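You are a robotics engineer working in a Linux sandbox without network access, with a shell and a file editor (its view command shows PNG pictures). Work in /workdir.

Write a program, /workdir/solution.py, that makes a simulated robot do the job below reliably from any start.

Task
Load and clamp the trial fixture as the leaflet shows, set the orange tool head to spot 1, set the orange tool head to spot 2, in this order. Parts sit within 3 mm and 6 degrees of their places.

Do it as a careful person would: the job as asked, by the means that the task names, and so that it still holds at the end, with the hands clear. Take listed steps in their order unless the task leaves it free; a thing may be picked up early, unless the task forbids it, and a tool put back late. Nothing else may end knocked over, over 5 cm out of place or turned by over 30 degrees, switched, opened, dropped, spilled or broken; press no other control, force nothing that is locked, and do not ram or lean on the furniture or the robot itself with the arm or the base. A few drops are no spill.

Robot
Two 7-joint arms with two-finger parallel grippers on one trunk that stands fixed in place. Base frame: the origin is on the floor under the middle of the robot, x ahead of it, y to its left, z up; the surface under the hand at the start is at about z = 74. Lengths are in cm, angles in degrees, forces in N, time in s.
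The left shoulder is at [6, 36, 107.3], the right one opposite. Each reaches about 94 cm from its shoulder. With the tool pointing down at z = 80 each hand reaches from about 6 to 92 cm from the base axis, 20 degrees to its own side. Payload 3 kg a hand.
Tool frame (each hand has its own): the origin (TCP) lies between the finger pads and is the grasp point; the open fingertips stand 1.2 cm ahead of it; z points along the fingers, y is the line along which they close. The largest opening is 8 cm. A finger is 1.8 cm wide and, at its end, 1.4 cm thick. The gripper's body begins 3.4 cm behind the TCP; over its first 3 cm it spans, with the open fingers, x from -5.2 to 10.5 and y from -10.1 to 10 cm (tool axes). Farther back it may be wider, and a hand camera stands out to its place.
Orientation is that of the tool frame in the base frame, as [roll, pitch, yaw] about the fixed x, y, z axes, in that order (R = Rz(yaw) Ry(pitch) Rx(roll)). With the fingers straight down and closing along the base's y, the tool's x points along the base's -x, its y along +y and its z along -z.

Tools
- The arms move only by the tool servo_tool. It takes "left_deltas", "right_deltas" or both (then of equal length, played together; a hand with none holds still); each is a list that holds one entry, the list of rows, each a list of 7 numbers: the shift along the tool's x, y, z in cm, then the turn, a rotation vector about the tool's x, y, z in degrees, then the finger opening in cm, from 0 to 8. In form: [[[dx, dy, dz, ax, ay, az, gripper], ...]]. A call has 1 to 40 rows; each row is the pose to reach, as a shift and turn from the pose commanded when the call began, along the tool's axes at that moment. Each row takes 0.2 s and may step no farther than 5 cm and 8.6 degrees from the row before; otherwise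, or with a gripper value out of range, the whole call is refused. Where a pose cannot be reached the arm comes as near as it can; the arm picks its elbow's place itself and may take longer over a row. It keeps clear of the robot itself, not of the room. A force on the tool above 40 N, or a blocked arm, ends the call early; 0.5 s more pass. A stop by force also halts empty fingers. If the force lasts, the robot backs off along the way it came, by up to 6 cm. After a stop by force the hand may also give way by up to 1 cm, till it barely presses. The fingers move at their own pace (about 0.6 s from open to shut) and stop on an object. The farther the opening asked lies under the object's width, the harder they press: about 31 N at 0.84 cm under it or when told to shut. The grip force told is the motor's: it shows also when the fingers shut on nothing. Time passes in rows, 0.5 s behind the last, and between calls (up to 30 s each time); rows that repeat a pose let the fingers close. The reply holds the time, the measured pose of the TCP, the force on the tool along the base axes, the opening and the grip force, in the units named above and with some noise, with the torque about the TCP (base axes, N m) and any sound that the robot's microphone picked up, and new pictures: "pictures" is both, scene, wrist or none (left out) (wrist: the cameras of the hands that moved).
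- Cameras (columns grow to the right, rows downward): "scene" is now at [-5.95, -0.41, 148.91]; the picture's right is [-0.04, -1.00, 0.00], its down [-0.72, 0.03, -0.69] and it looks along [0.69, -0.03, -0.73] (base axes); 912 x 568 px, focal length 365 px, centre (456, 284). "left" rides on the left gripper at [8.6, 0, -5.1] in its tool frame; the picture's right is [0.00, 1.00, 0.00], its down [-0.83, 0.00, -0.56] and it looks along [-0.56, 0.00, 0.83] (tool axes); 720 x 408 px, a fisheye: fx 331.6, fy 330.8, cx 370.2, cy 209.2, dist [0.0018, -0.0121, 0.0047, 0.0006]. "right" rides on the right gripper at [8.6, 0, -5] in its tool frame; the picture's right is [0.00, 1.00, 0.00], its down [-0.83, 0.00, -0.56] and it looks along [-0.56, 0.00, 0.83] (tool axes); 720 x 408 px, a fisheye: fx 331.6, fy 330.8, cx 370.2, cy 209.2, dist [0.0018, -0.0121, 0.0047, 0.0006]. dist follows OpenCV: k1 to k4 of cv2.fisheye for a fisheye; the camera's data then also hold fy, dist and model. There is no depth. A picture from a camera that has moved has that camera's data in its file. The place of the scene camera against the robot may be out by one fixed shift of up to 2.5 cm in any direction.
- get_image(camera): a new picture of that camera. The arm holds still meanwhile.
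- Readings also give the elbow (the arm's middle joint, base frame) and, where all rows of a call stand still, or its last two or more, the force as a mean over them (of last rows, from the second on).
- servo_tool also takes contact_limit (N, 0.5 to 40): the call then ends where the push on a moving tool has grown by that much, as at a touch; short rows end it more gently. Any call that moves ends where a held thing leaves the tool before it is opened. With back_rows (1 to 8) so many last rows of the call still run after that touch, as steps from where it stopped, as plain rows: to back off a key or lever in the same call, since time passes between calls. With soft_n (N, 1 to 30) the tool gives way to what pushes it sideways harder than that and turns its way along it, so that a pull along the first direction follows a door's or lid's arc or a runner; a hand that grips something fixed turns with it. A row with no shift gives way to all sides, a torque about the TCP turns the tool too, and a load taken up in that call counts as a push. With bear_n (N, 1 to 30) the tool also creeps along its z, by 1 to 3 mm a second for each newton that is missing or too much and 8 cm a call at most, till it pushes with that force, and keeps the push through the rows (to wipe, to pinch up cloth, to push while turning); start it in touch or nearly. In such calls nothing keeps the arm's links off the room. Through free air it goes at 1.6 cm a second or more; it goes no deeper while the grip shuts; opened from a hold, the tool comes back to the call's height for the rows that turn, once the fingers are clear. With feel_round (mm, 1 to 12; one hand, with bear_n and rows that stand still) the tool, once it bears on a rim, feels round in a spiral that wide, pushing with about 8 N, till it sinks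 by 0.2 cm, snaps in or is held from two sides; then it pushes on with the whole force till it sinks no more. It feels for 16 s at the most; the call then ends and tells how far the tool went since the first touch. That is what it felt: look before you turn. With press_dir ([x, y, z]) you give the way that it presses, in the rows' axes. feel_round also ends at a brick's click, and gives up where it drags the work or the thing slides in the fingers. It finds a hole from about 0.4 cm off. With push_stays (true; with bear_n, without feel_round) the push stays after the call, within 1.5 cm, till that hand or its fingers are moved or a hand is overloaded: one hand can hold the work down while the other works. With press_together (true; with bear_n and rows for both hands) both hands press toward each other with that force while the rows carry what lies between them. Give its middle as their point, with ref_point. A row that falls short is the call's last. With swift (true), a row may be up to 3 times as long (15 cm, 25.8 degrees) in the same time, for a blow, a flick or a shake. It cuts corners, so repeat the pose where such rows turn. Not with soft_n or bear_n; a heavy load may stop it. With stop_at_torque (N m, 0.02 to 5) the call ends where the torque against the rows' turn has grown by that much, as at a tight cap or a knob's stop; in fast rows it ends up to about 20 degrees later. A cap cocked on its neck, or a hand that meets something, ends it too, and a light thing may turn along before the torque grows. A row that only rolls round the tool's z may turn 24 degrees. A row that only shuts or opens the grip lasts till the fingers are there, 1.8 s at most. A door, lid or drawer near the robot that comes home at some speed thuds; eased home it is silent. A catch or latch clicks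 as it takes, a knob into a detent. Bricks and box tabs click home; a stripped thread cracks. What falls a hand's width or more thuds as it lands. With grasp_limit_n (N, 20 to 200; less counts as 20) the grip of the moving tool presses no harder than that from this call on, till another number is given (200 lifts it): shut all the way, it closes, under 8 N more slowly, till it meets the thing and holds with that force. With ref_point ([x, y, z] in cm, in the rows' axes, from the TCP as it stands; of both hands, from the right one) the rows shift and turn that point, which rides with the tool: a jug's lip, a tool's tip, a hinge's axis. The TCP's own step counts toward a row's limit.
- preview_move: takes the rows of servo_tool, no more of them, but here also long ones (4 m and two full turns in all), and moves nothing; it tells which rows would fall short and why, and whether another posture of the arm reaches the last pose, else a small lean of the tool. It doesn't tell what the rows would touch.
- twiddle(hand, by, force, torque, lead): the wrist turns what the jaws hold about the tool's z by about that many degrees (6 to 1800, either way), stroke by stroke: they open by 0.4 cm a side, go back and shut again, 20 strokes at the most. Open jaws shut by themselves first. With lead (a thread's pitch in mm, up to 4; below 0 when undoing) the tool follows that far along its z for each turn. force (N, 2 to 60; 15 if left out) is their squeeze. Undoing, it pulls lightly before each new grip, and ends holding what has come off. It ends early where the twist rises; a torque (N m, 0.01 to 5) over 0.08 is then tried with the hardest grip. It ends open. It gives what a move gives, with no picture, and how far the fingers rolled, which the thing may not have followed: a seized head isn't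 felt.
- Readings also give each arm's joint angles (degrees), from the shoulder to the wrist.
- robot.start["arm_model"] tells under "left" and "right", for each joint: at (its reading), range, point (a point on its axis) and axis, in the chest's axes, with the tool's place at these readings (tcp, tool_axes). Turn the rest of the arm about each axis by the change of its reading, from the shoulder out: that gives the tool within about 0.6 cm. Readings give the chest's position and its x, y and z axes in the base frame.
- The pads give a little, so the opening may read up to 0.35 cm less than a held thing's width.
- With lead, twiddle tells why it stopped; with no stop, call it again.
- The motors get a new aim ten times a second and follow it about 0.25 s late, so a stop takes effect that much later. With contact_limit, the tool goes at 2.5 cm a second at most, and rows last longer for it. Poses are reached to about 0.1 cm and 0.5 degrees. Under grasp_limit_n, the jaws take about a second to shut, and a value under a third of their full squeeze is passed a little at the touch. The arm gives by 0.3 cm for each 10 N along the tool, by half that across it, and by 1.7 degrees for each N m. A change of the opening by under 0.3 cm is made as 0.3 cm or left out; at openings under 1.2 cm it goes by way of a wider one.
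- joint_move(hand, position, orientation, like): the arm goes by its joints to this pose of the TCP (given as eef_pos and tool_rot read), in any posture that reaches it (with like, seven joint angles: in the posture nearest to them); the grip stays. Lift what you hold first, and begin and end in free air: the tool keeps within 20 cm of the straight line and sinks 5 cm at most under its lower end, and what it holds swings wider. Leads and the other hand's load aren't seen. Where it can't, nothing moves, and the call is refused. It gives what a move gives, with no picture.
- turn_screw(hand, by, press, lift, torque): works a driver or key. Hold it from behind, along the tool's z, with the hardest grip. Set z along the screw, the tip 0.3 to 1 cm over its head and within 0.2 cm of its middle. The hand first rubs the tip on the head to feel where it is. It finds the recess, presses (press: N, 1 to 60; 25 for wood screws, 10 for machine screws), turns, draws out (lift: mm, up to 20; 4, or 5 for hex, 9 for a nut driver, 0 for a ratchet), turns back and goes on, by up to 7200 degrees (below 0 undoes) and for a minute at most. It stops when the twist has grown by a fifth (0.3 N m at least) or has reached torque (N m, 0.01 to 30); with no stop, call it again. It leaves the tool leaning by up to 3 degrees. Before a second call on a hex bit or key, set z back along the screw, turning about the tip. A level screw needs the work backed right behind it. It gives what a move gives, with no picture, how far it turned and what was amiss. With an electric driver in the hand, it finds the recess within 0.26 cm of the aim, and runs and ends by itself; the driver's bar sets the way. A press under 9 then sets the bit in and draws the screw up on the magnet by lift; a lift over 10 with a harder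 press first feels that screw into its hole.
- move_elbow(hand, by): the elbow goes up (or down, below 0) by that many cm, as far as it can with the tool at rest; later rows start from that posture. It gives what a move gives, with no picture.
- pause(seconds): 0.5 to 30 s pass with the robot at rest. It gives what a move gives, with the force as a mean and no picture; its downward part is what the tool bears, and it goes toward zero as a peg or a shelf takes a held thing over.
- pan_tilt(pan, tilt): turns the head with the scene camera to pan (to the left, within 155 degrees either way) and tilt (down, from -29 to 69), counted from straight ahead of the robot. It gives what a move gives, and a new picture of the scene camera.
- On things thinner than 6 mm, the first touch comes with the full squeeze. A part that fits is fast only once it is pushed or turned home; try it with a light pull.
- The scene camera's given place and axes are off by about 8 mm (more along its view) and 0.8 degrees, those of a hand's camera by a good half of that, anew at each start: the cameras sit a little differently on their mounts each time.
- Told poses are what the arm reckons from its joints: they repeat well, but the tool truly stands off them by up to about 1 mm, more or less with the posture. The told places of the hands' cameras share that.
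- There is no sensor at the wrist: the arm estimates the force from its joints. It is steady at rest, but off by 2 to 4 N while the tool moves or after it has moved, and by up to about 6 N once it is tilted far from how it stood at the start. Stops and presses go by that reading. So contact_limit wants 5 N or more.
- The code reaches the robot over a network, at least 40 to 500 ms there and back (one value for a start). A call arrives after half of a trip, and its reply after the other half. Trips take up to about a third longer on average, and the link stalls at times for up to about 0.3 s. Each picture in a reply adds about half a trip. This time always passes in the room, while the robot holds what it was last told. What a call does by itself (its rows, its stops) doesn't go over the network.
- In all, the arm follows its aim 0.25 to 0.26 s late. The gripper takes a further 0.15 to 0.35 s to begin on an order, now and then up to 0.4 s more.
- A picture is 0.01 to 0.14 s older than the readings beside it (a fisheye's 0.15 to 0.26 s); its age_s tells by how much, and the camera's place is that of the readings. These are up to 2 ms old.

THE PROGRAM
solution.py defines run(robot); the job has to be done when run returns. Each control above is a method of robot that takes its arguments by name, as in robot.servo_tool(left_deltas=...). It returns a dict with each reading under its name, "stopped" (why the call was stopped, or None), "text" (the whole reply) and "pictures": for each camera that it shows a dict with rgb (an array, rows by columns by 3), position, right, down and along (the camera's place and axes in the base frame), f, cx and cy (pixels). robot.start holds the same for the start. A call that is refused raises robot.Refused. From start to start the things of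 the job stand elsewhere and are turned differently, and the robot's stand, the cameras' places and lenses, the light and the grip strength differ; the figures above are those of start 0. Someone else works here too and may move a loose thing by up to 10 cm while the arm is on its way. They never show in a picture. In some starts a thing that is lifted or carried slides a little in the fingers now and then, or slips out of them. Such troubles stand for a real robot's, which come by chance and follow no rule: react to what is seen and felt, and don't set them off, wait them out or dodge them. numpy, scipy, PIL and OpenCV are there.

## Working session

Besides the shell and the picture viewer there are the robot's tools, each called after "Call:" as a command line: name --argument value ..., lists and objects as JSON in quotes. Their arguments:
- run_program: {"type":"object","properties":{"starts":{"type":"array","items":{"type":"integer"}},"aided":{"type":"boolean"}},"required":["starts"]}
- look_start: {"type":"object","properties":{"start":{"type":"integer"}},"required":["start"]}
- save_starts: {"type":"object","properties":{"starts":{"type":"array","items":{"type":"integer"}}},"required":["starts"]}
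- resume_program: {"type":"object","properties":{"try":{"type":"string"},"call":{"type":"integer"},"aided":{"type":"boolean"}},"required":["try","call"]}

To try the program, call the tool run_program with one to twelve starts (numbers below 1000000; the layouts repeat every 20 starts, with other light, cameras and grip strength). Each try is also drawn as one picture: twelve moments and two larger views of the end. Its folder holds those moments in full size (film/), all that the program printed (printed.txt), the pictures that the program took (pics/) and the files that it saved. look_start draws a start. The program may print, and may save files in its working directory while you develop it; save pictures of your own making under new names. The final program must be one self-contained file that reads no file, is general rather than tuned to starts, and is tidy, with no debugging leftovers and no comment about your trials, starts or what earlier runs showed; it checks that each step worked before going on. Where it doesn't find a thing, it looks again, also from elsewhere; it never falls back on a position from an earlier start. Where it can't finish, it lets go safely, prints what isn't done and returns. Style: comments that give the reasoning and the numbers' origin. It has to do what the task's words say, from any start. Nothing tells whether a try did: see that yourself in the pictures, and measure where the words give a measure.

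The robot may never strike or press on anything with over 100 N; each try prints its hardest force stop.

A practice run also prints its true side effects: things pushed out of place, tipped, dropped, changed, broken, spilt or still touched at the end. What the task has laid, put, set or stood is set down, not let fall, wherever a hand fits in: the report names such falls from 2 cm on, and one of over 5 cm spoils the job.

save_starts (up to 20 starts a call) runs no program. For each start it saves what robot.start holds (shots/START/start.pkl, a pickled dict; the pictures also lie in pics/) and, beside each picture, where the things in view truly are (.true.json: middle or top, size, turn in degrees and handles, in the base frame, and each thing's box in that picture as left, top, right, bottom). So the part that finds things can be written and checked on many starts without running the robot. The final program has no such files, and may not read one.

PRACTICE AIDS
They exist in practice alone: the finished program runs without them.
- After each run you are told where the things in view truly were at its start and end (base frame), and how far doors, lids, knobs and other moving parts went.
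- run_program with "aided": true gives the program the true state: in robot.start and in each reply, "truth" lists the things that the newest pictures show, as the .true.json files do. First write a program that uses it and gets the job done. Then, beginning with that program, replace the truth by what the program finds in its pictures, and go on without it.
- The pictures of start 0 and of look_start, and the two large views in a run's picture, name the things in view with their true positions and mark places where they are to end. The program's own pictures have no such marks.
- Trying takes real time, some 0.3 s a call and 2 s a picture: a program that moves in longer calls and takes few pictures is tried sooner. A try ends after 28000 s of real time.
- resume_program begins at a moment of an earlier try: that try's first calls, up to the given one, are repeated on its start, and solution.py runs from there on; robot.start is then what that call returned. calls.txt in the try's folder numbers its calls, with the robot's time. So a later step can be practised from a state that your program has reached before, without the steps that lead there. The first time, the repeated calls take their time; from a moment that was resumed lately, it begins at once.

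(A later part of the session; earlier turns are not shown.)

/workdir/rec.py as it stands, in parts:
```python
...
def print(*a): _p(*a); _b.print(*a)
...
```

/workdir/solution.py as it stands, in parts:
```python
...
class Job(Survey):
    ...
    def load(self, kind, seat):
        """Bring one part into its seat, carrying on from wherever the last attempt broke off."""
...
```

```bash
cd /workdir && sed -n 1,420p solution.py
```

```text
"""Load and clamp the trial fixture, then set its tool head to spot 1 and to spot 2.

The leaflet's order: two locating pins (cone up) into the end blocks, the cross member (open
side up) over the pins, two seat brackets (upright at the back) over the studs, four weld nuts
over the studs, both toggle clamps shut.

Every thing is modelled as a few convex solids. The same models serve to find a thing (their
edges are fitted to the pictures) and to keep the hands clear of it. The fits leave about half a
millimetre of play, far less than the cameras' mounting errors, so the hand cameras are first
calibrated on the fixture, and each part is aimed from one picture that shows both the held part
and its place. Lengths are in cm, angles in degrees, forces in N; poses are 4 x 4 matrices.
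"""
import collections
import functools
import itertools

import cv2
import numpy as np
from scipy.spatial import ConvexHull
from scipy.spatial.transform import Rotation

TABLE_Z = 74.0  # the bench top, as the task gives it


class Failed(Exception):
    """A step did not work; the message says which."""


# --------------------------------------------------------------------------------- geometry

def frame(x=0.0, y=0.0, z=0.0, yaw=0.0, pitch=0.0, roll=0.0):
    pose = np.eye(4)
    pose[:3, :3] = Rotation.from_euler("xyz", [roll, pitch, yaw], degrees=True).as_matrix()
    pose[:3, 3] = x, y, z
    return pose


def twist(delta):
    """The pose given by a shift and a rotation vector."""
    pose = np.eye(4)
    pose[:3, :3] = cv2.Rodrigues(np.radians(np.asarray(delta[3:6], float)))[0]
    pose[:3, 3] = delta[:3]
    return pose


def untwist(pose):
    return np.r_[pose[:3, 3], Rotation.from_matrix(pose[:3, :3]).as_rotvec(degrees=True)]


inv = np.linalg.inv
norm = np.linalg.norm


def apply(pose, points):
    return np.asarray(points, float) @ pose[:3, :3].T + pose[:3, 3]


def raised(pose, height):
    return frame(z=height) @ pose


def resting(pose, points):
    """The pose, shifted so that these points of its frame stand on the origin."""
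    points = apply(pose, points)
    return frame(*-points.mean(0)[:2], -points[:, 2].min()) @ pose


def yaw_of(pose):
    """The heading of a pose, read from its y axis, which stays level when a thing pitches."""
    return np.degrees(np.arctan2(-pose[0, 1], pose[1, 1]))


def lean_of(pose):
    """The angle of a pose's z axis from upright."""
    return np.degrees(np.arccos(np.clip(pose[2, 2], -1, 1)))


def gap(a, b):
    """Distance and angle between two poses."""
    delta = untwist(inv(a) @ b)
    return norm(delta[:3]), norm(delta[3:])


def near(a, b, distance, angle):
    return bool(np.all(np.array(gap(a, b)) < (distance, angle)))


def box(xs, ys, zs):
    return np.array(list(itertools.product(xs, ys, zs)), float)


def circle(x, y, z, radius, sides=24, phase=0.0):
    angle = np.radians(phase + np.arange(sides) * 360 / sides)
    return np.c_[x + radius * np.cos(angle), y + radius * np.sin(angle), np.full(sides, z)]


def lathe(x, y, profile, sides=24, phase=0.0):
    """A round solid about a vertical axis, from (height, radius) pairs."""
    return np.vstack([circle(x, y, z, radius, sides, phase) for z, radius in profile])


class Shape:
    """A union of convex solids, with closed lines (holes, paint) marked on their faces.

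    A mark runs anticlockwise as seen from outside. Each row of `edges` is a short piece of an
    edge: its middle, its extent, and the normals of the two faces that meet there.
    """

    def __init__(self, solids, marks=(), spacing=0.3):
        edges, planes = [], []

        def sample(a, b, left, right):
            count = max(1, round(norm(b - a) / spacing))
            for k in range(count):
                edges.append(np.r_[a + (b - a) * (k + 0.5) / count, (b - a) / count, left, right])

        for corners in solids:
            hull = ConvexHull(corners)
            planes.append(np.unique(hull.equations.round(5) + 0.0, axis=0))
            normals = hull.equations[:, :3]
            for i, neighbours in enumerate(hull.neighbors):
                for j in neighbours:
                    if j > i and normals[i] @ normals[j] < 0.9999:
                        a, b = np.intersect1d(hull.simplices[i], hull.simplices[j])
                        sample(corners[a], corners[b], normals[i], normals[j])
        solid_edges = len(edges)
        for line in marks:
            normal = np.cross(line[1] - line[0], line[2] - line[1])
            for a, b in zip(line, np.roll(line, -1, 0)):
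                sample(a, b, normal / norm(normal), normal / norm(normal))
        self.solids, self.marks = solids, marks
        self.edges = np.array(edges)
        self.marked = np.arange(len(edges)) >= solid_edges
        # Faces that meet at under 32 degrees stand for a curved surface: only its outline shows.
        self.smooth = ((self.edges[:, 6:9] * self.edges[:, 9:]).sum(1) > 0.85) & ~self.marked
        self.planes = np.vstack(planes)
        self.first_plane = np.cumsum([0] + [len(p) for p in planes[:-1]])
        self.corners = np.vstack(solids)
        self.low, self.high = self.corners.min(0), self.corners.max(0)
        self.middle = (self.low + self.high) / 2

    def distance(self, points):
        """How far points lie outside the shape (a little too short off its corners)."""
        beyond = points @ self.planes[:, :3].T + self.planes[:, 3]
        return np.maximum.reduceat(beyond, self.first_plane, axis=1).min(1)

    def hides(self, eye, points):
        """Whether the line from each point to the eye passes through the shape."""
        if ((np.minimum(eye, points.min(0)) > self.high)
                | (np.maximum(eye, points.max(0)) < self.low)).any():
            return np.zeros(len(points), bool)
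        # Solids shrink by 0.3 mm here, so that they do not hide what lies on their own faces.
        start = points @ self.planes[:, :3].T + self.planes[:, 3] + 0.03
        rate = (eye - points) @ self.planes[:, :3].T + 1e-9
        crossing = -start / rate
        enter = np.maximum.reduceat(np.where(rate < 0, crossing, 0), self.first_plane, axis=1)
        leave = np.minimum.reduceat(np.where(rate > 0, crossing, 1), self.first_plane, axis=1)
        return (np.maximum(enter, 0) < np.minimum(leave, 1)).any(1)

    def skin(self, step):
        """Points about `step` apart all over the shape but for its holes, for clearance checks."""
        points = [corners.mean(0) for corners in self.solids]
        for corners in self.solids:
            for a, b, c in corners[ConvexHull(corners).simplices]:
                n = int(max(norm(b - a), norm(c - a), norm(c - b)) / step) + 1
                points += [a + (i * (b - a) + j * (c - a)) / n
                           for i in range(n + 1) for j in range(n + 1 - i)]
        points = np.vstack([self.corners, points])
        for rim in self.marks:
            centre = rim.mean(0)
            points = points[norm((points - centre)[:, :2], axis=1) > norm(rim[0] - centre) + 0.2]
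        return points[np.unique((points / step).round(), axis=0, return_index=True)[1]]


class Thing:
    def __init__(self, shape, pose):
        self.shape, self.pose = shape, pose

    @property
    def middle(self):
        return apply(self.pose, self.shape.middle)


def clearance(points, poses, things, enough=3.0, floor=TABLE_Z):
    """For each pose, how near the points come to the things or the bench (up to `enough`)."""
    points = np.array([apply(pose, points) for pose in poses])
    least = np.minimum(enough, points[..., 2] - floor)
    for thing in things:
        corners = apply(thing.pose, thing.shape.corners)
        close = np.ones(least.shape, bool)
        for axis, (low, high) in enumerate(zip(corners.min(0) - enough, corners.max(0) + enough)):
            close &= (points[..., axis] > low) & (points[..., axis] < high)
        if close.any():
            distance = thing.shape.distance(apply(inv(thing.pose), points[close]))
            least[close] = np.minimum(least[close], distance)
    return least.min(1)

# ----------------------------------------------------------------------------------- models
# Sizes are measured from calibrated pictures. The fixture's frame lies on the bench under the
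# middle of the copper bar: x towards the rail, y to the left along the bar.

BORES = (12.8, -12.8)            # y of the pins' bores
SPOTS = (6.5, -6.5)              # y of spots 1 and 2, and of the brackets and clamps
STUDS = (8.9, 4.1, -4.1, -8.9)   # y of the studs
PARK = 25.5                      # y of the parked tool head
LANE = (5.8, -19.0)              # x of the open lane between bar and rail, and y of its mouth
PLATE_TOP, BLOCK_TOP, BAR_TOP, STUD_TOP = 1.6, 3.6, 3.9, 6.1
CLAMP_PIVOT = (-5.9, 6.6)        # x and z
CLAMP_OPEN = 85.0                # the lever's angle from upright when open

FIXTURE = Shape(
    [box((-8.0, 15.0), (-16.4, 29.4), (0, PLATE_TOP)),
     box((-2.15, 2.15), (-10.65, 10.65), (PLATE_TOP, BAR_TOP)),
     box((8.85, 11.15), (-12.45, 28.5), (PLATE_TOP, 3.5)),                        # rail
     box((14.0, 14.3), (-12.45, 28.5), (PLATE_TOP, 8.65))]                        # spot scale
    + [box((-2, 2), (y - 1.6, y + 1.6), (PLATE_TOP, BLOCK_TOP)) for y in BORES]
    + [lathe(0, y, [(BAR_TOP, 0.46), (5.5, 0.46), (STUD_TOP, 0.2)], 12) for y in STUDS]
    + [box((-7.4, -4.4), (y - 2.4, y + 2.4), (PLATE_TOP, 1.9)) for y in SPOTS]    # clamp feet
    + [box((-7.1, -4.7), (y + side * 0.75, y + side * 1.05), (1.9, 7.3))          # clamp cheeks
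       for y in SPOTS for side in (-1, 1)]
    + [lathe(-5.9, y + side * 1.7, [(1.9, 0.33), (2.2, 0.33)], 12)                # clamp bolts
       for y in SPOTS for side in (-1, 1)]
    + [lathe(x, y, [(PLATE_TOP, 0.53), (2.4, 0.53)], 12)                          # screw heads
       for x in (-6.4, 5.4) for y in (-14.8, 27.8)],
    [circle(0, y, BLOCK_TOP, 0.515) for y in BORES]
    + [np.array([[14, y + 0.65, 5.85], [14, y, 4.5], [14, y - 0.65, 5.85]]) for y in SPOTS],
    spacing=0.4)

# A shut clamp's lever about its pivot: arm, spindle, rubber foot, handle bar and red grip.
LEVER = Shape([box((-0.5, 4.9), (-0.6, 0.6), (-0.45, 0.45)),
               lathe(4.4, 0, [(-1.5, 0.25), (1.1, 0.25)], 12),
               lathe(4.4, 0, [(-2.0, 0.5), (-1.5, 0.5)], 12),
               box((-0.5, 0.5), (-0.4, 0.4), (0.45, 3.1)),
               lathe(0, 0, [(3.1, 0.8), (7.9, 0.8)], 16)], spacing=0.4)

# The tool head, with y = 0 at its middle: carriage, column, elbow, arm, head, tip and knob.
KNOB = (0.3, 17.4)  # x of the black knob, and the height at which it is held
TOOL_HEAD = Shape([box((7.6, 12.4), (-2.6, 2.6), (2.0, 5.0)),
                   lathe(10, 0, [(5.0, 2.1), (13.0, 2.1)], 16),
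                   apply(frame(10, 0, 13.6, roll=90), lathe(0, 0, [(-2.2, 2.2), (2.2, 2.2)], 16)),
                   apply(frame(0, 0, 13.5, pitch=90), lathe(0, 0, [(1.8, 1.2), (8.5, 1.5)], 16)),
                   lathe(KNOB[0], 0, [(11.0, 1.8), (14.9, 1.8)], 16),
                   lathe(KNOB[0], 0, [(6.7, 0.3), (7.2, 0.6), (11.0, 0.6)], 12),
                   lathe(KNOB[0], 0, [(14.9, 1.1), (18.9, 1.1)], 16)], spacing=0.5)

# The loose parts, each with its origin under its middle as it stands in the fixture.
PIN = Shape([lathe(0, 0, [(0, 0.48), (1.8, 0.48)]),
             lathe(0, 0, [(1.8, 0.88), (2.2, 0.88)]),
             lathe(0, 0, [(2.2, 0.59), (3.68, 0.59), (4.3, 0.25)])], spacing=0.2)

CROSS_MEMBER = Shape([box((-2.65, 2.65), (-14.5, 14.5), (0, 0.2)),
                      box((-2.8, -2.56), (-14.5, 14.5), (0, 1.63)),
                      box((2.56, 2.8), (-14.5, 14.5), (0, 1.63))],
                     [circle(0, y, 0.2, 0.65) for y in BORES + STUDS], spacing=0.5)

BRACKET = Shape([box((-2.1, 2.0), (-3.8, 3.8), (0, 0.25)),
                 np.vstack([box((1.97, 2.2), (-3.8, 3.8), (0, 2.4)),
                            box((1.97, 2.2), (-2.4, 2.4), (4.03,))])],
                [circle(0, y, 0.25, 0.53) for y in (-2.4, 2.4)]
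                + [circle(0.3, 0, 0.25, radius) for radius in (0.445, 0.72)])

NUT_HEIGHT = 0.95
NUT = Shape([lathe(0, 0, [(0, 1.097), (NUT_HEIGHT, 1.097)], 6)],  # 1.9 across the flats, along y
            [circle(0, 0, NUT_HEIGHT, 0.5, 16)], spacing=0.2)

BOARD_TOP, RIB_TOP = 1.7, 2.6
BOARD = Shape([box((-10, 10), (-6.2, 6.2), (0, BOARD_TOP))]
              + [box((-8, 2), (y - 0.55, y + 0.55), (BOARD_TOP, RIB_TOP)) for y in (-3, 3)],
              [circle(6.5, y, BOARD_TOP, 0.53) for y in (-3, 3)], spacing=0.5)

# The leaflet's stand: a card that leans back by 30 degrees.
LEAFLET = Shape([apply(frame(pitch=30), box((0, 0.2), (-21, 21), (0, 30.6)))], spacing=1.0)

# One finger, from its pad outwards along y (tip, then the flared root), in the tool's axes.
FINGER = Shape([box((-0.92, 0.92), (0, 1.4), (-0.55, 1.2)),
                np.vstack([box((-0.92, 0.92), (0.8, 1.6), (-0.45,)),
                           box((-1.1, 1.1), (1.2, 2.7), (-1.8, -3.6))])])

# The black pads of the wide open fingers as the hand's camera sees them.
PADS = Shape([box((-0.955, 0.955), (4.17 * side, 4.895 * side), (-0.47, 0.94))
              for side in (-1, 1)], spacing=0.15)

# The gripper's housing, the box on its back, the camera with its stalk, and the wrist.
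PALM = Shape([np.vstack([box((-1.8, 1.8), (-9.3, 9.3), (-3.4,)),
                         box((-2.0, 2.0), (-10.1, 10.1), (-4.5,)),
                         box((-3.1, 3.1), (-10.1, 10.1), (-10.5,))]),
              box((-5.2, -2.7), (-1.7, 1.7), (-8.5, -4.4)),
              apply(frame(9.0, 0, -6.3, pitch=-34), box((-1.3, 1.3), (-1.3, 1.3), (-1.6, 1.3))),
              apply(frame(5.3, 0, -8.0, pitch=-22), box((-2.8, 2.8), (-0.6, 0.6), (-0.6, 0.6))),
              lathe(0, 0, [(-10.5, 5.0), (-28, 6.0)], 12)])

PALM_SKIN, FINGER_SKIN = PALM.skin(1.1), FINGER.skin(0.6)


def fingers(pose, width):
    return [Thing(FINGER, pose @ frame(yaw=yaw) @ frame(y=width / 2)) for yaw in (0, 180)]


def finger_points(width):
    return np.vstack([apply(finger.pose, FINGER_SKIN) for finger in fingers(np.eye(4), width)])


def tool(x, y, z, yaw=0.0, tilt=0.0):
    """A tool pose. At yaw 0 the fingers close along y and the camera is on the robot's side.

    Tilt raises the camera, which looks straight down at 34 degrees.
    """
    return frame(x, y, z, yaw, tilt) @ np.diag([-1.0, 1.0, -1.0, 1.0])


class Grasp:
    """A way to hold a part: the tool's pose in the part's frame, and the part's width there."""

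    def __init__(self, pose, width, cost=0.0):
        self.pose, self.width, self.cost = pose, width, cost

    def opening(self, skew=0):
        """The opening to take it or let go of it. A tilted finger spans 2.8 cm of a skew wall."""
        return min(8.0, self.width + 1.4 + 2.8 * np.tan(np.radians(abs(skew))))


def pinch(x, y, tips, yaw, tilt, width, cost=0.0):
    """The grasp whose fingertips come down to the height `tips`. Upright ones are preferred."""
    lean = np.radians(abs(tilt))
    return Grasp(tool(x, y, tips + 1.2 * np.cos(lean) + 0.9 * np.sin(lean), yaw, tilt), width,
                 cost + lean * (1 if tilt > 0 else 3))


class Kind:
    """A kind of thing that lies loose on the bench.

    symmetry: how many turns about the vertical are alike (24 stands for round)
    proof: the agreement from which a match counts, midway between real ones and look-alikes
    seats: where such parts belong, in the fixture's frame
    grasps: the ways to hold one that stands upright
    falls: the pitch and roll in which one may come to lie after a slip, the likeliest first
    waists: where a fallen one can be pinched, closing along the y axis of each
    steady: the lean from which one safely drops back onto its foot
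    """

    def __init__(self, name, shape, symmetry, proof, seats=(), grasps=(), falls=(), waists=(),
                 steady=25):
        self.name, self.shape, self.proof = name, shape, proof
        self.turns = [frame(yaw=360 * k / symmetry) for k in range(symmetry)]
        self.round = symmetry == 24
        self.seats, self.grasps = seats, grasps
        self.falls, self.waists, self.steady = falls, waists, steady
        self.size = shape.high - shape.low
        self.small = max(self.size) < 5
        self.yaw_step = min(12, 70 / max(self.size))  # a turn that shifts its ends by 6 mm
        self.skin = shape.skin(0.6) if seats else None


class Part(Thing):
    def __init__(self, kind, pose):
        super().__init__(kind.shape, pose)
        self.kind = kind


# A pin is held just above its collar, the cross member across its middle (or, where there is no
# room for that, by one wall), a bracket by its upright and a nut by two flats. Tilted and
# off-centre grasps keep the wide palm off the clamps, a nut's shallow one the tips off its rib.
# A fallen pin lies on its collar and its tip, and one that leans by 12 degrees topples.
PINS = Kind(
    "locating pin", PIN, 24, 0.3, seats=[frame(0, y, BLOCK_TOP - 1.8) for y in BORES],
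    grasps=[pinch(x, 0, 2.4, 0, tilt, 1.15) for x, tilt in ((0, 0), (0, 15), (0.3, 20), (0.3, 35))],
    falls=[(pitch, 0) for pitch in (101, 75, 126, 48, 22)],
    waists=[Grasp(frame(z=3.75), 1.15), Grasp(frame(z=2.0), 1.76), Grasp(frame(z=0.5), 0.96),
            Grasp(frame(z=2.15, roll=90), 4.3, 2)], steady=7)
MEMBERS = Kind(
    "cross member", CROSS_MEMBER, 2, 0.45, seats=[frame(z=4.0)],
    grasps=[pinch(0, y, 0.25, 90, tilt, 5.6, abs(y) / 2)
            for y in (-3, -1.5, 0, 1.5, 3) for tilt in (-15, 0, 18)]
    + [pinch(x, 0, 0.35, 90, 0, 0.24, 1.5) for x in (-2.68, 2.68)],
    falls=[(0, 0), (0, 5), (0, -5), (24, 0), (-24, 0), (0, 10), (0, -10), (10, 0), (-10, 0),
           (180, 0), (160, 0), (-160, 0)],
    waists=[Grasp(frame(x, y, 1.1, 90), width) for y in (-2, 0, 2)
            for x, width in ((0, 5.6), (-2.68, 0.24), (2.68, 0.24))])
BRACKETS = Kind(
    "seat bracket", BRACKET, 1, 0.48, seats=[frame(0, y, 4.2) for y in SPOTS],
    grasps=[pinch(2.08, y, tips, yaw, tilt, 0.23, abs(y) / 8 + tips - 2.1)
            for y in (-2, -1, 0, 1, 2) for tips in (2.1, 2.7) for yaw in (-90, 90)
            for tilt in (-18, 0, 18, 35, 50)],
    falls=[(24, 0), (-24, 0), (0, 18), (0, -18), (90, 0), (55, 0), (-140, 0), (0, 40), (0, -40)],
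    waists=[Grasp(frame(2.08, y, 3.0, 90), 0.23) for y in (-2, 0, 2)]
    + [Grasp(frame(-1.2, 0, 0.12, roll=90), 0.25), Grasp(frame(1.5, 0, 0.6), 7.6)], steady=50)
NUTS = Kind(
    "weld nut", NUT, 6, 0.45, seats=[frame(0, y, 4.45) for y in STUDS],
    grasps=[pinch(0, 0, 0.15, 0, 0, 1.9), pinch(0, 0, 0.33, 0, 0, 1.9, 1)],
    falls=[(0, 30), (30, 0), (0, 90), (0, 60), (60, 0)],
    waists=[Grasp(frame(z=0.5), 1.9), Grasp(frame(z=0.5, yaw=30), 2.1),
            Grasp(frame(z=0.5, roll=90), NUT_HEIGHT)], steady=40)
BOARDS = Kind("parts board", BOARD, 1, 0.42)
LEAFLETS = Kind("leaflet", LEAFLET, 1, 0.3)

# ----------------------------------------------------------------------------------- vision

# Colours as (log R/G, log G/B), which shade does not change and a camera's colour cast shifts all
# alike: the bench, steel and floor, and the fixture's plate.
WOOD = np.array([0.28, 0.39])
GREY = np.array([0.0, 0.0])
MAROON = np.array([0.55, 0.05])
COLOURS = (WOOD, GREY, MAROON)


def sample(image, pixels):
    """The image's values at pixel positions of shape (rows, columns, 2); zero outside it."""
    pixels = pixels.astype(np.float32)
    return cv2.remap(image, pixels[..., 0], pixels[..., 1], cv2.INTER_LINEAR)


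def camera_pose(picture):
    u, _, vt = np.linalg.svd(np.transpose([picture[k] for k in ("right", "down", "along")]))
    pose = frame(*picture["position"])
    pose[:3, :3] = u @ vt
    return pose


class View:
    """A picture with its camera. `screens` are the things in front of the lens (the fingers)."""
```

```bash
cd /workdir && python - <<'E'
import json
T=json.load(open('shots/0/pics/000_scene.true.json'))
T=T if isinstance(T,list) else T.get('things',T)
for t in T: print(t)
E
grep -n "LEAFLET" solution.py; cat dev.py | head -40
```

```text
{'name': 'locating pin', 'centre': [55.5, -11.3, 76.1], 'size': [1.8, 1.8, 4.3], 'yaw': 45.0, 'tilt': 0, 'foot_top_z': [74.0, 78.3], 'box': [479, 302, 486, 315]}
{'name': 'seat bracket', 'centre': [70.3, 47.2, 76.0], 'size': [7.6, 4.3, 4.0], 'yaw': 104.0, 'tilt': 0, 'foot_top_z': [74.0, 78.0], 'box': [252, 267, 285, 282]}
{'name': 'locating pin', 'centre': [44.0, -9.3, 76.1], 'size': [1.8, 1.8, 4.3], 'yaw': -70.0, 'tilt': 0, 'foot_top_z': [74.0, 78.3], 'box': [473, 341, 481, 354]}
{'name': 'seat bracket', 'centre': [47.1, 29.3, 76.0], 'size': [7.6, 4.3, 4.0], 'yaw': 127.0, 'tilt': 0, 'foot_top_z': [74.0, 78.0], 'box': [296, 328, 333, 357]}
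{'name': 'short cross member', 'centre': [59.1, -18.7, 74.8], 'size': [29.0, 5.6, 1.7], 'yaw': 3.0, 'tilt': 0, 'foot_top_z': [74.0, 75.7], 'box': [490, 261, 532, 350]}
{'name': 'black weld nut', 'centre': [56.2, -31.3, 77.1], 'size': [1.9, 2.2, 1.0], 'yaw': -75.0, 'tilt': 0, 'foot_top_z': [76.6, 77.5], 'box': [556, 299, 565, 308]}
{'name': 'black weld nut', 'centre': [57.7, -37.1, 77.1], 'size': [1.9, 2.2, 1.0], 'yaw': -58.0, 'tilt': 0, 'foot_top_z': [76.6, 77.5], 'box': [577, 295, 586, 303]}
{'name': 'black weld nut', 'centre': [61.9, -29.7, 77.1], 'size': [1.9, 2.2, 1.0], 'yaw': -41.0, 'tilt': 0, 'foot_top_z': [76.6, 77.5], 'box': [545, 283, 553, 291]}
{'name': 'black weld nut', 'centre': [63.5, -35.5, 77.1], 'size': [1.9, 2.2, 1.0], 'yaw': -24.0, 'tilt': 0, 'foot_top_z': [76.6, 77.5], 'box': [565, 278, 574, 287]}
{'name': 'orange tool head', 'centre': [69.5, 32.5, 84.5], 'handles': [[62.3, 32.5, 91.3]], 'moves': 'slides', 'axis': [0.0, -1.0, 0.0], 'now': 0.0, 'shut_open': [0.0, 34.5], 'box': [290, 220, 335, 279]}
{'name': 'left toggle clamp', 'centre': [53.5, 13.5, 81.8], 'handles': [[50.3, 13.5, 81.1]], 'moves': 'turns', 'axis': [0.0, -1.0, 0.0], 'pivot': [56.1, 13.5, 80.6], 'now': 85.0, 'shut_open': [0.0, 85.0], 'box': [374, 275, 385, 321]}
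{'name': 'right toggle clamp', 'centre': [53.5, 0.5, 81.8], 'handles': [[50.3, 0.5, 81.1]], 'moves': 'turns', 'axis': [0.0, -1.0, 0.0], 'pivot': [56.1, 0.5, 80.6], 'now': 85.0, 'shut_open': [0.0, 85.0], 'box': [431, 275, 438, 321]}
{'name': 'grey parts board', 'centre': [62.7, -32.6, 75.3], 'size': [12.4, 20.0, 2.6], 'yaw': -75.0, 'tilt': 0, 'foot_top_z': [74.0, 76.6], 'box': [521, 260, 599, 325]}
272:LEAFLET = Shape([apply(frame(pitch=30), box((0, 0.2), (-21, 21), (0, 30.6)))], spacing=1.0)
394:LEAFLETS = Kind("leaflet", LEAFLET, 1, 0.3)
566:    fair = 0.1 if shape is LEAFLET else 0.3  # pictures of the bench show only the leaflet's foot
958:        places = [apply(inv(t.pose), pose[:3, 3]) for t in self.loose if t.kind is LEAFLETS]
959:        return any(x > -2.5 and abs(y) < LEAFLET.high[1] + 2 for x, y, _ in places)
1235:        if kind is LEAFLETS:  # it matters only where it stands close behind the fixture
1354:            if shown and part.kind is not LEAFLETS and norm(part.middle - centre) < radius + 10:
1356:        for kind in (LEAFLETS, BOARDS, MEMBERS, BRACKETS, NUTS, PINS):  # large things hide small
import glob,json,pickle,sys,time,os
from PIL import Image
for _f in sorted(glob.glob('/workdir/src/[a-y]_*.py')): exec(compile(open(_f).read(),_f,'exec'))
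np.set_printoptions(precision=2,suppress=True,linewidth=170)
def loadpic(f):
    c=json.load(open(f.replace('.png','.json'))); c={k:(np.array(v) if isinstance(v,list) else v) for k,v in c.items()}
    c['rgb']=np.array(Image.open(f).convert('RGB')); return c
def fingers_at(tool,w,m=0): return [Thing(FINGER,tool@frame(yaw=a)@frame(y=w/2-m)) for a in (0,180)]
def overlay(view,things,sc=2,gain=1.3,occl=None):
    im=cv2.resize(np.clip(view.image*gain,0,255).astype(np.uint8),None,fx=sc,fy=sc,interpolation=cv2.INTER_CUBIC)
    cols=[(0,255,0),(0,255,255),(255,255,0),(255,0,255),(80,160,255)]
    for i,t in enumerate(things):
        e=view.outline(t.shape,t.pose,[o for o in (things if occl is None else occl) if o is not t])
        for u in view.project(apply(t.pose,e[:,:3])):
            x,y=int(round((u[0]+.5)*sc-1)),int(round((u[1]+.5)*sc-1)); im[y:y+2,x:x+2]=cols[i%5]
    return im
def crop(view,things,P,r,sc=4,gain=1.5,occl=None):
    u=view.project(np.array(P,float)); im=overlay(view,things,sc,gain,occl)
    return cv2.getRectSubPix(im,(2*r*sc,2*r*sc),(float(np.clip(int(u[0]*sc),0,im.shape[1]-1))+.5,float(np.clip(int(u[1]*sc),0,im.shape[0]-1))+.5))[::-1,::-1]
def sheet(ims,cols,out='pics/a.png'):
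    h=max(i.shape[0] for i in ims);w=max(i.shape[1] for i in ims)
    W=np.zeros((h*((len(ims)+cols-1)//cols),w*cols,3),np.uint8)
    for k,i in enumerate(ims): W[k//cols*h:k//cols*h+i.shape[0],k%cols*w:k%cols*w+i.shape[1]]=i
    Image.fromarray(W).save(out)
def rig(F,a=(85,85),y=25.5):
    return [Thing(FIXTURE,F),Thing(TOOL_HEAD,F@frame(y=y))]+[Thing(LEVER,F@frame(CLAMP_PIVOT[0],s,CLAMP_PIVOT[1],pitch=-b)) for s,b in zip(SPOTS,a)]
def truth_things(T):
    """true poses in my models' frames"""
    out={'pin':[],'bracket':[],'nut':[],'cross':[],'board':[]}
    for t in T:
        n=t['name'];c=t['centre']
        if 'left toggle' in n: out['F']=frame(t['pivot'][0]+5.9,t['pivot'][1]-6.5,74)
        elif 'foot_top_z' not in t: continue
        elif 'pin' in n: out['pin'].append(frame(c[0],c[1],t['foot_top_z'][0]))
        elif 'bracket' in n: out['bracket'].append(frame(c[0],c[1],t['foot_top_z'][0],yaw=t['yaw']+90)@frame(-.05))
        elif 'nut' in n: out['nut'].append(frame(c[0],c[1],t['foot_top_z'][0],yaw=t['yaw']+90))
        elif 'cross' in n: out['cross'].append(frame(c[0],c[1],t['foot_top_z'][0],yaw=t['yaw']+90))
        elif 'board' in n: out['board'].append(frame(c[0],c[1],74,yaw=t['yaw']+90))
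        elif 'leaflet' in n: out['leaflet']=t
    return out
```

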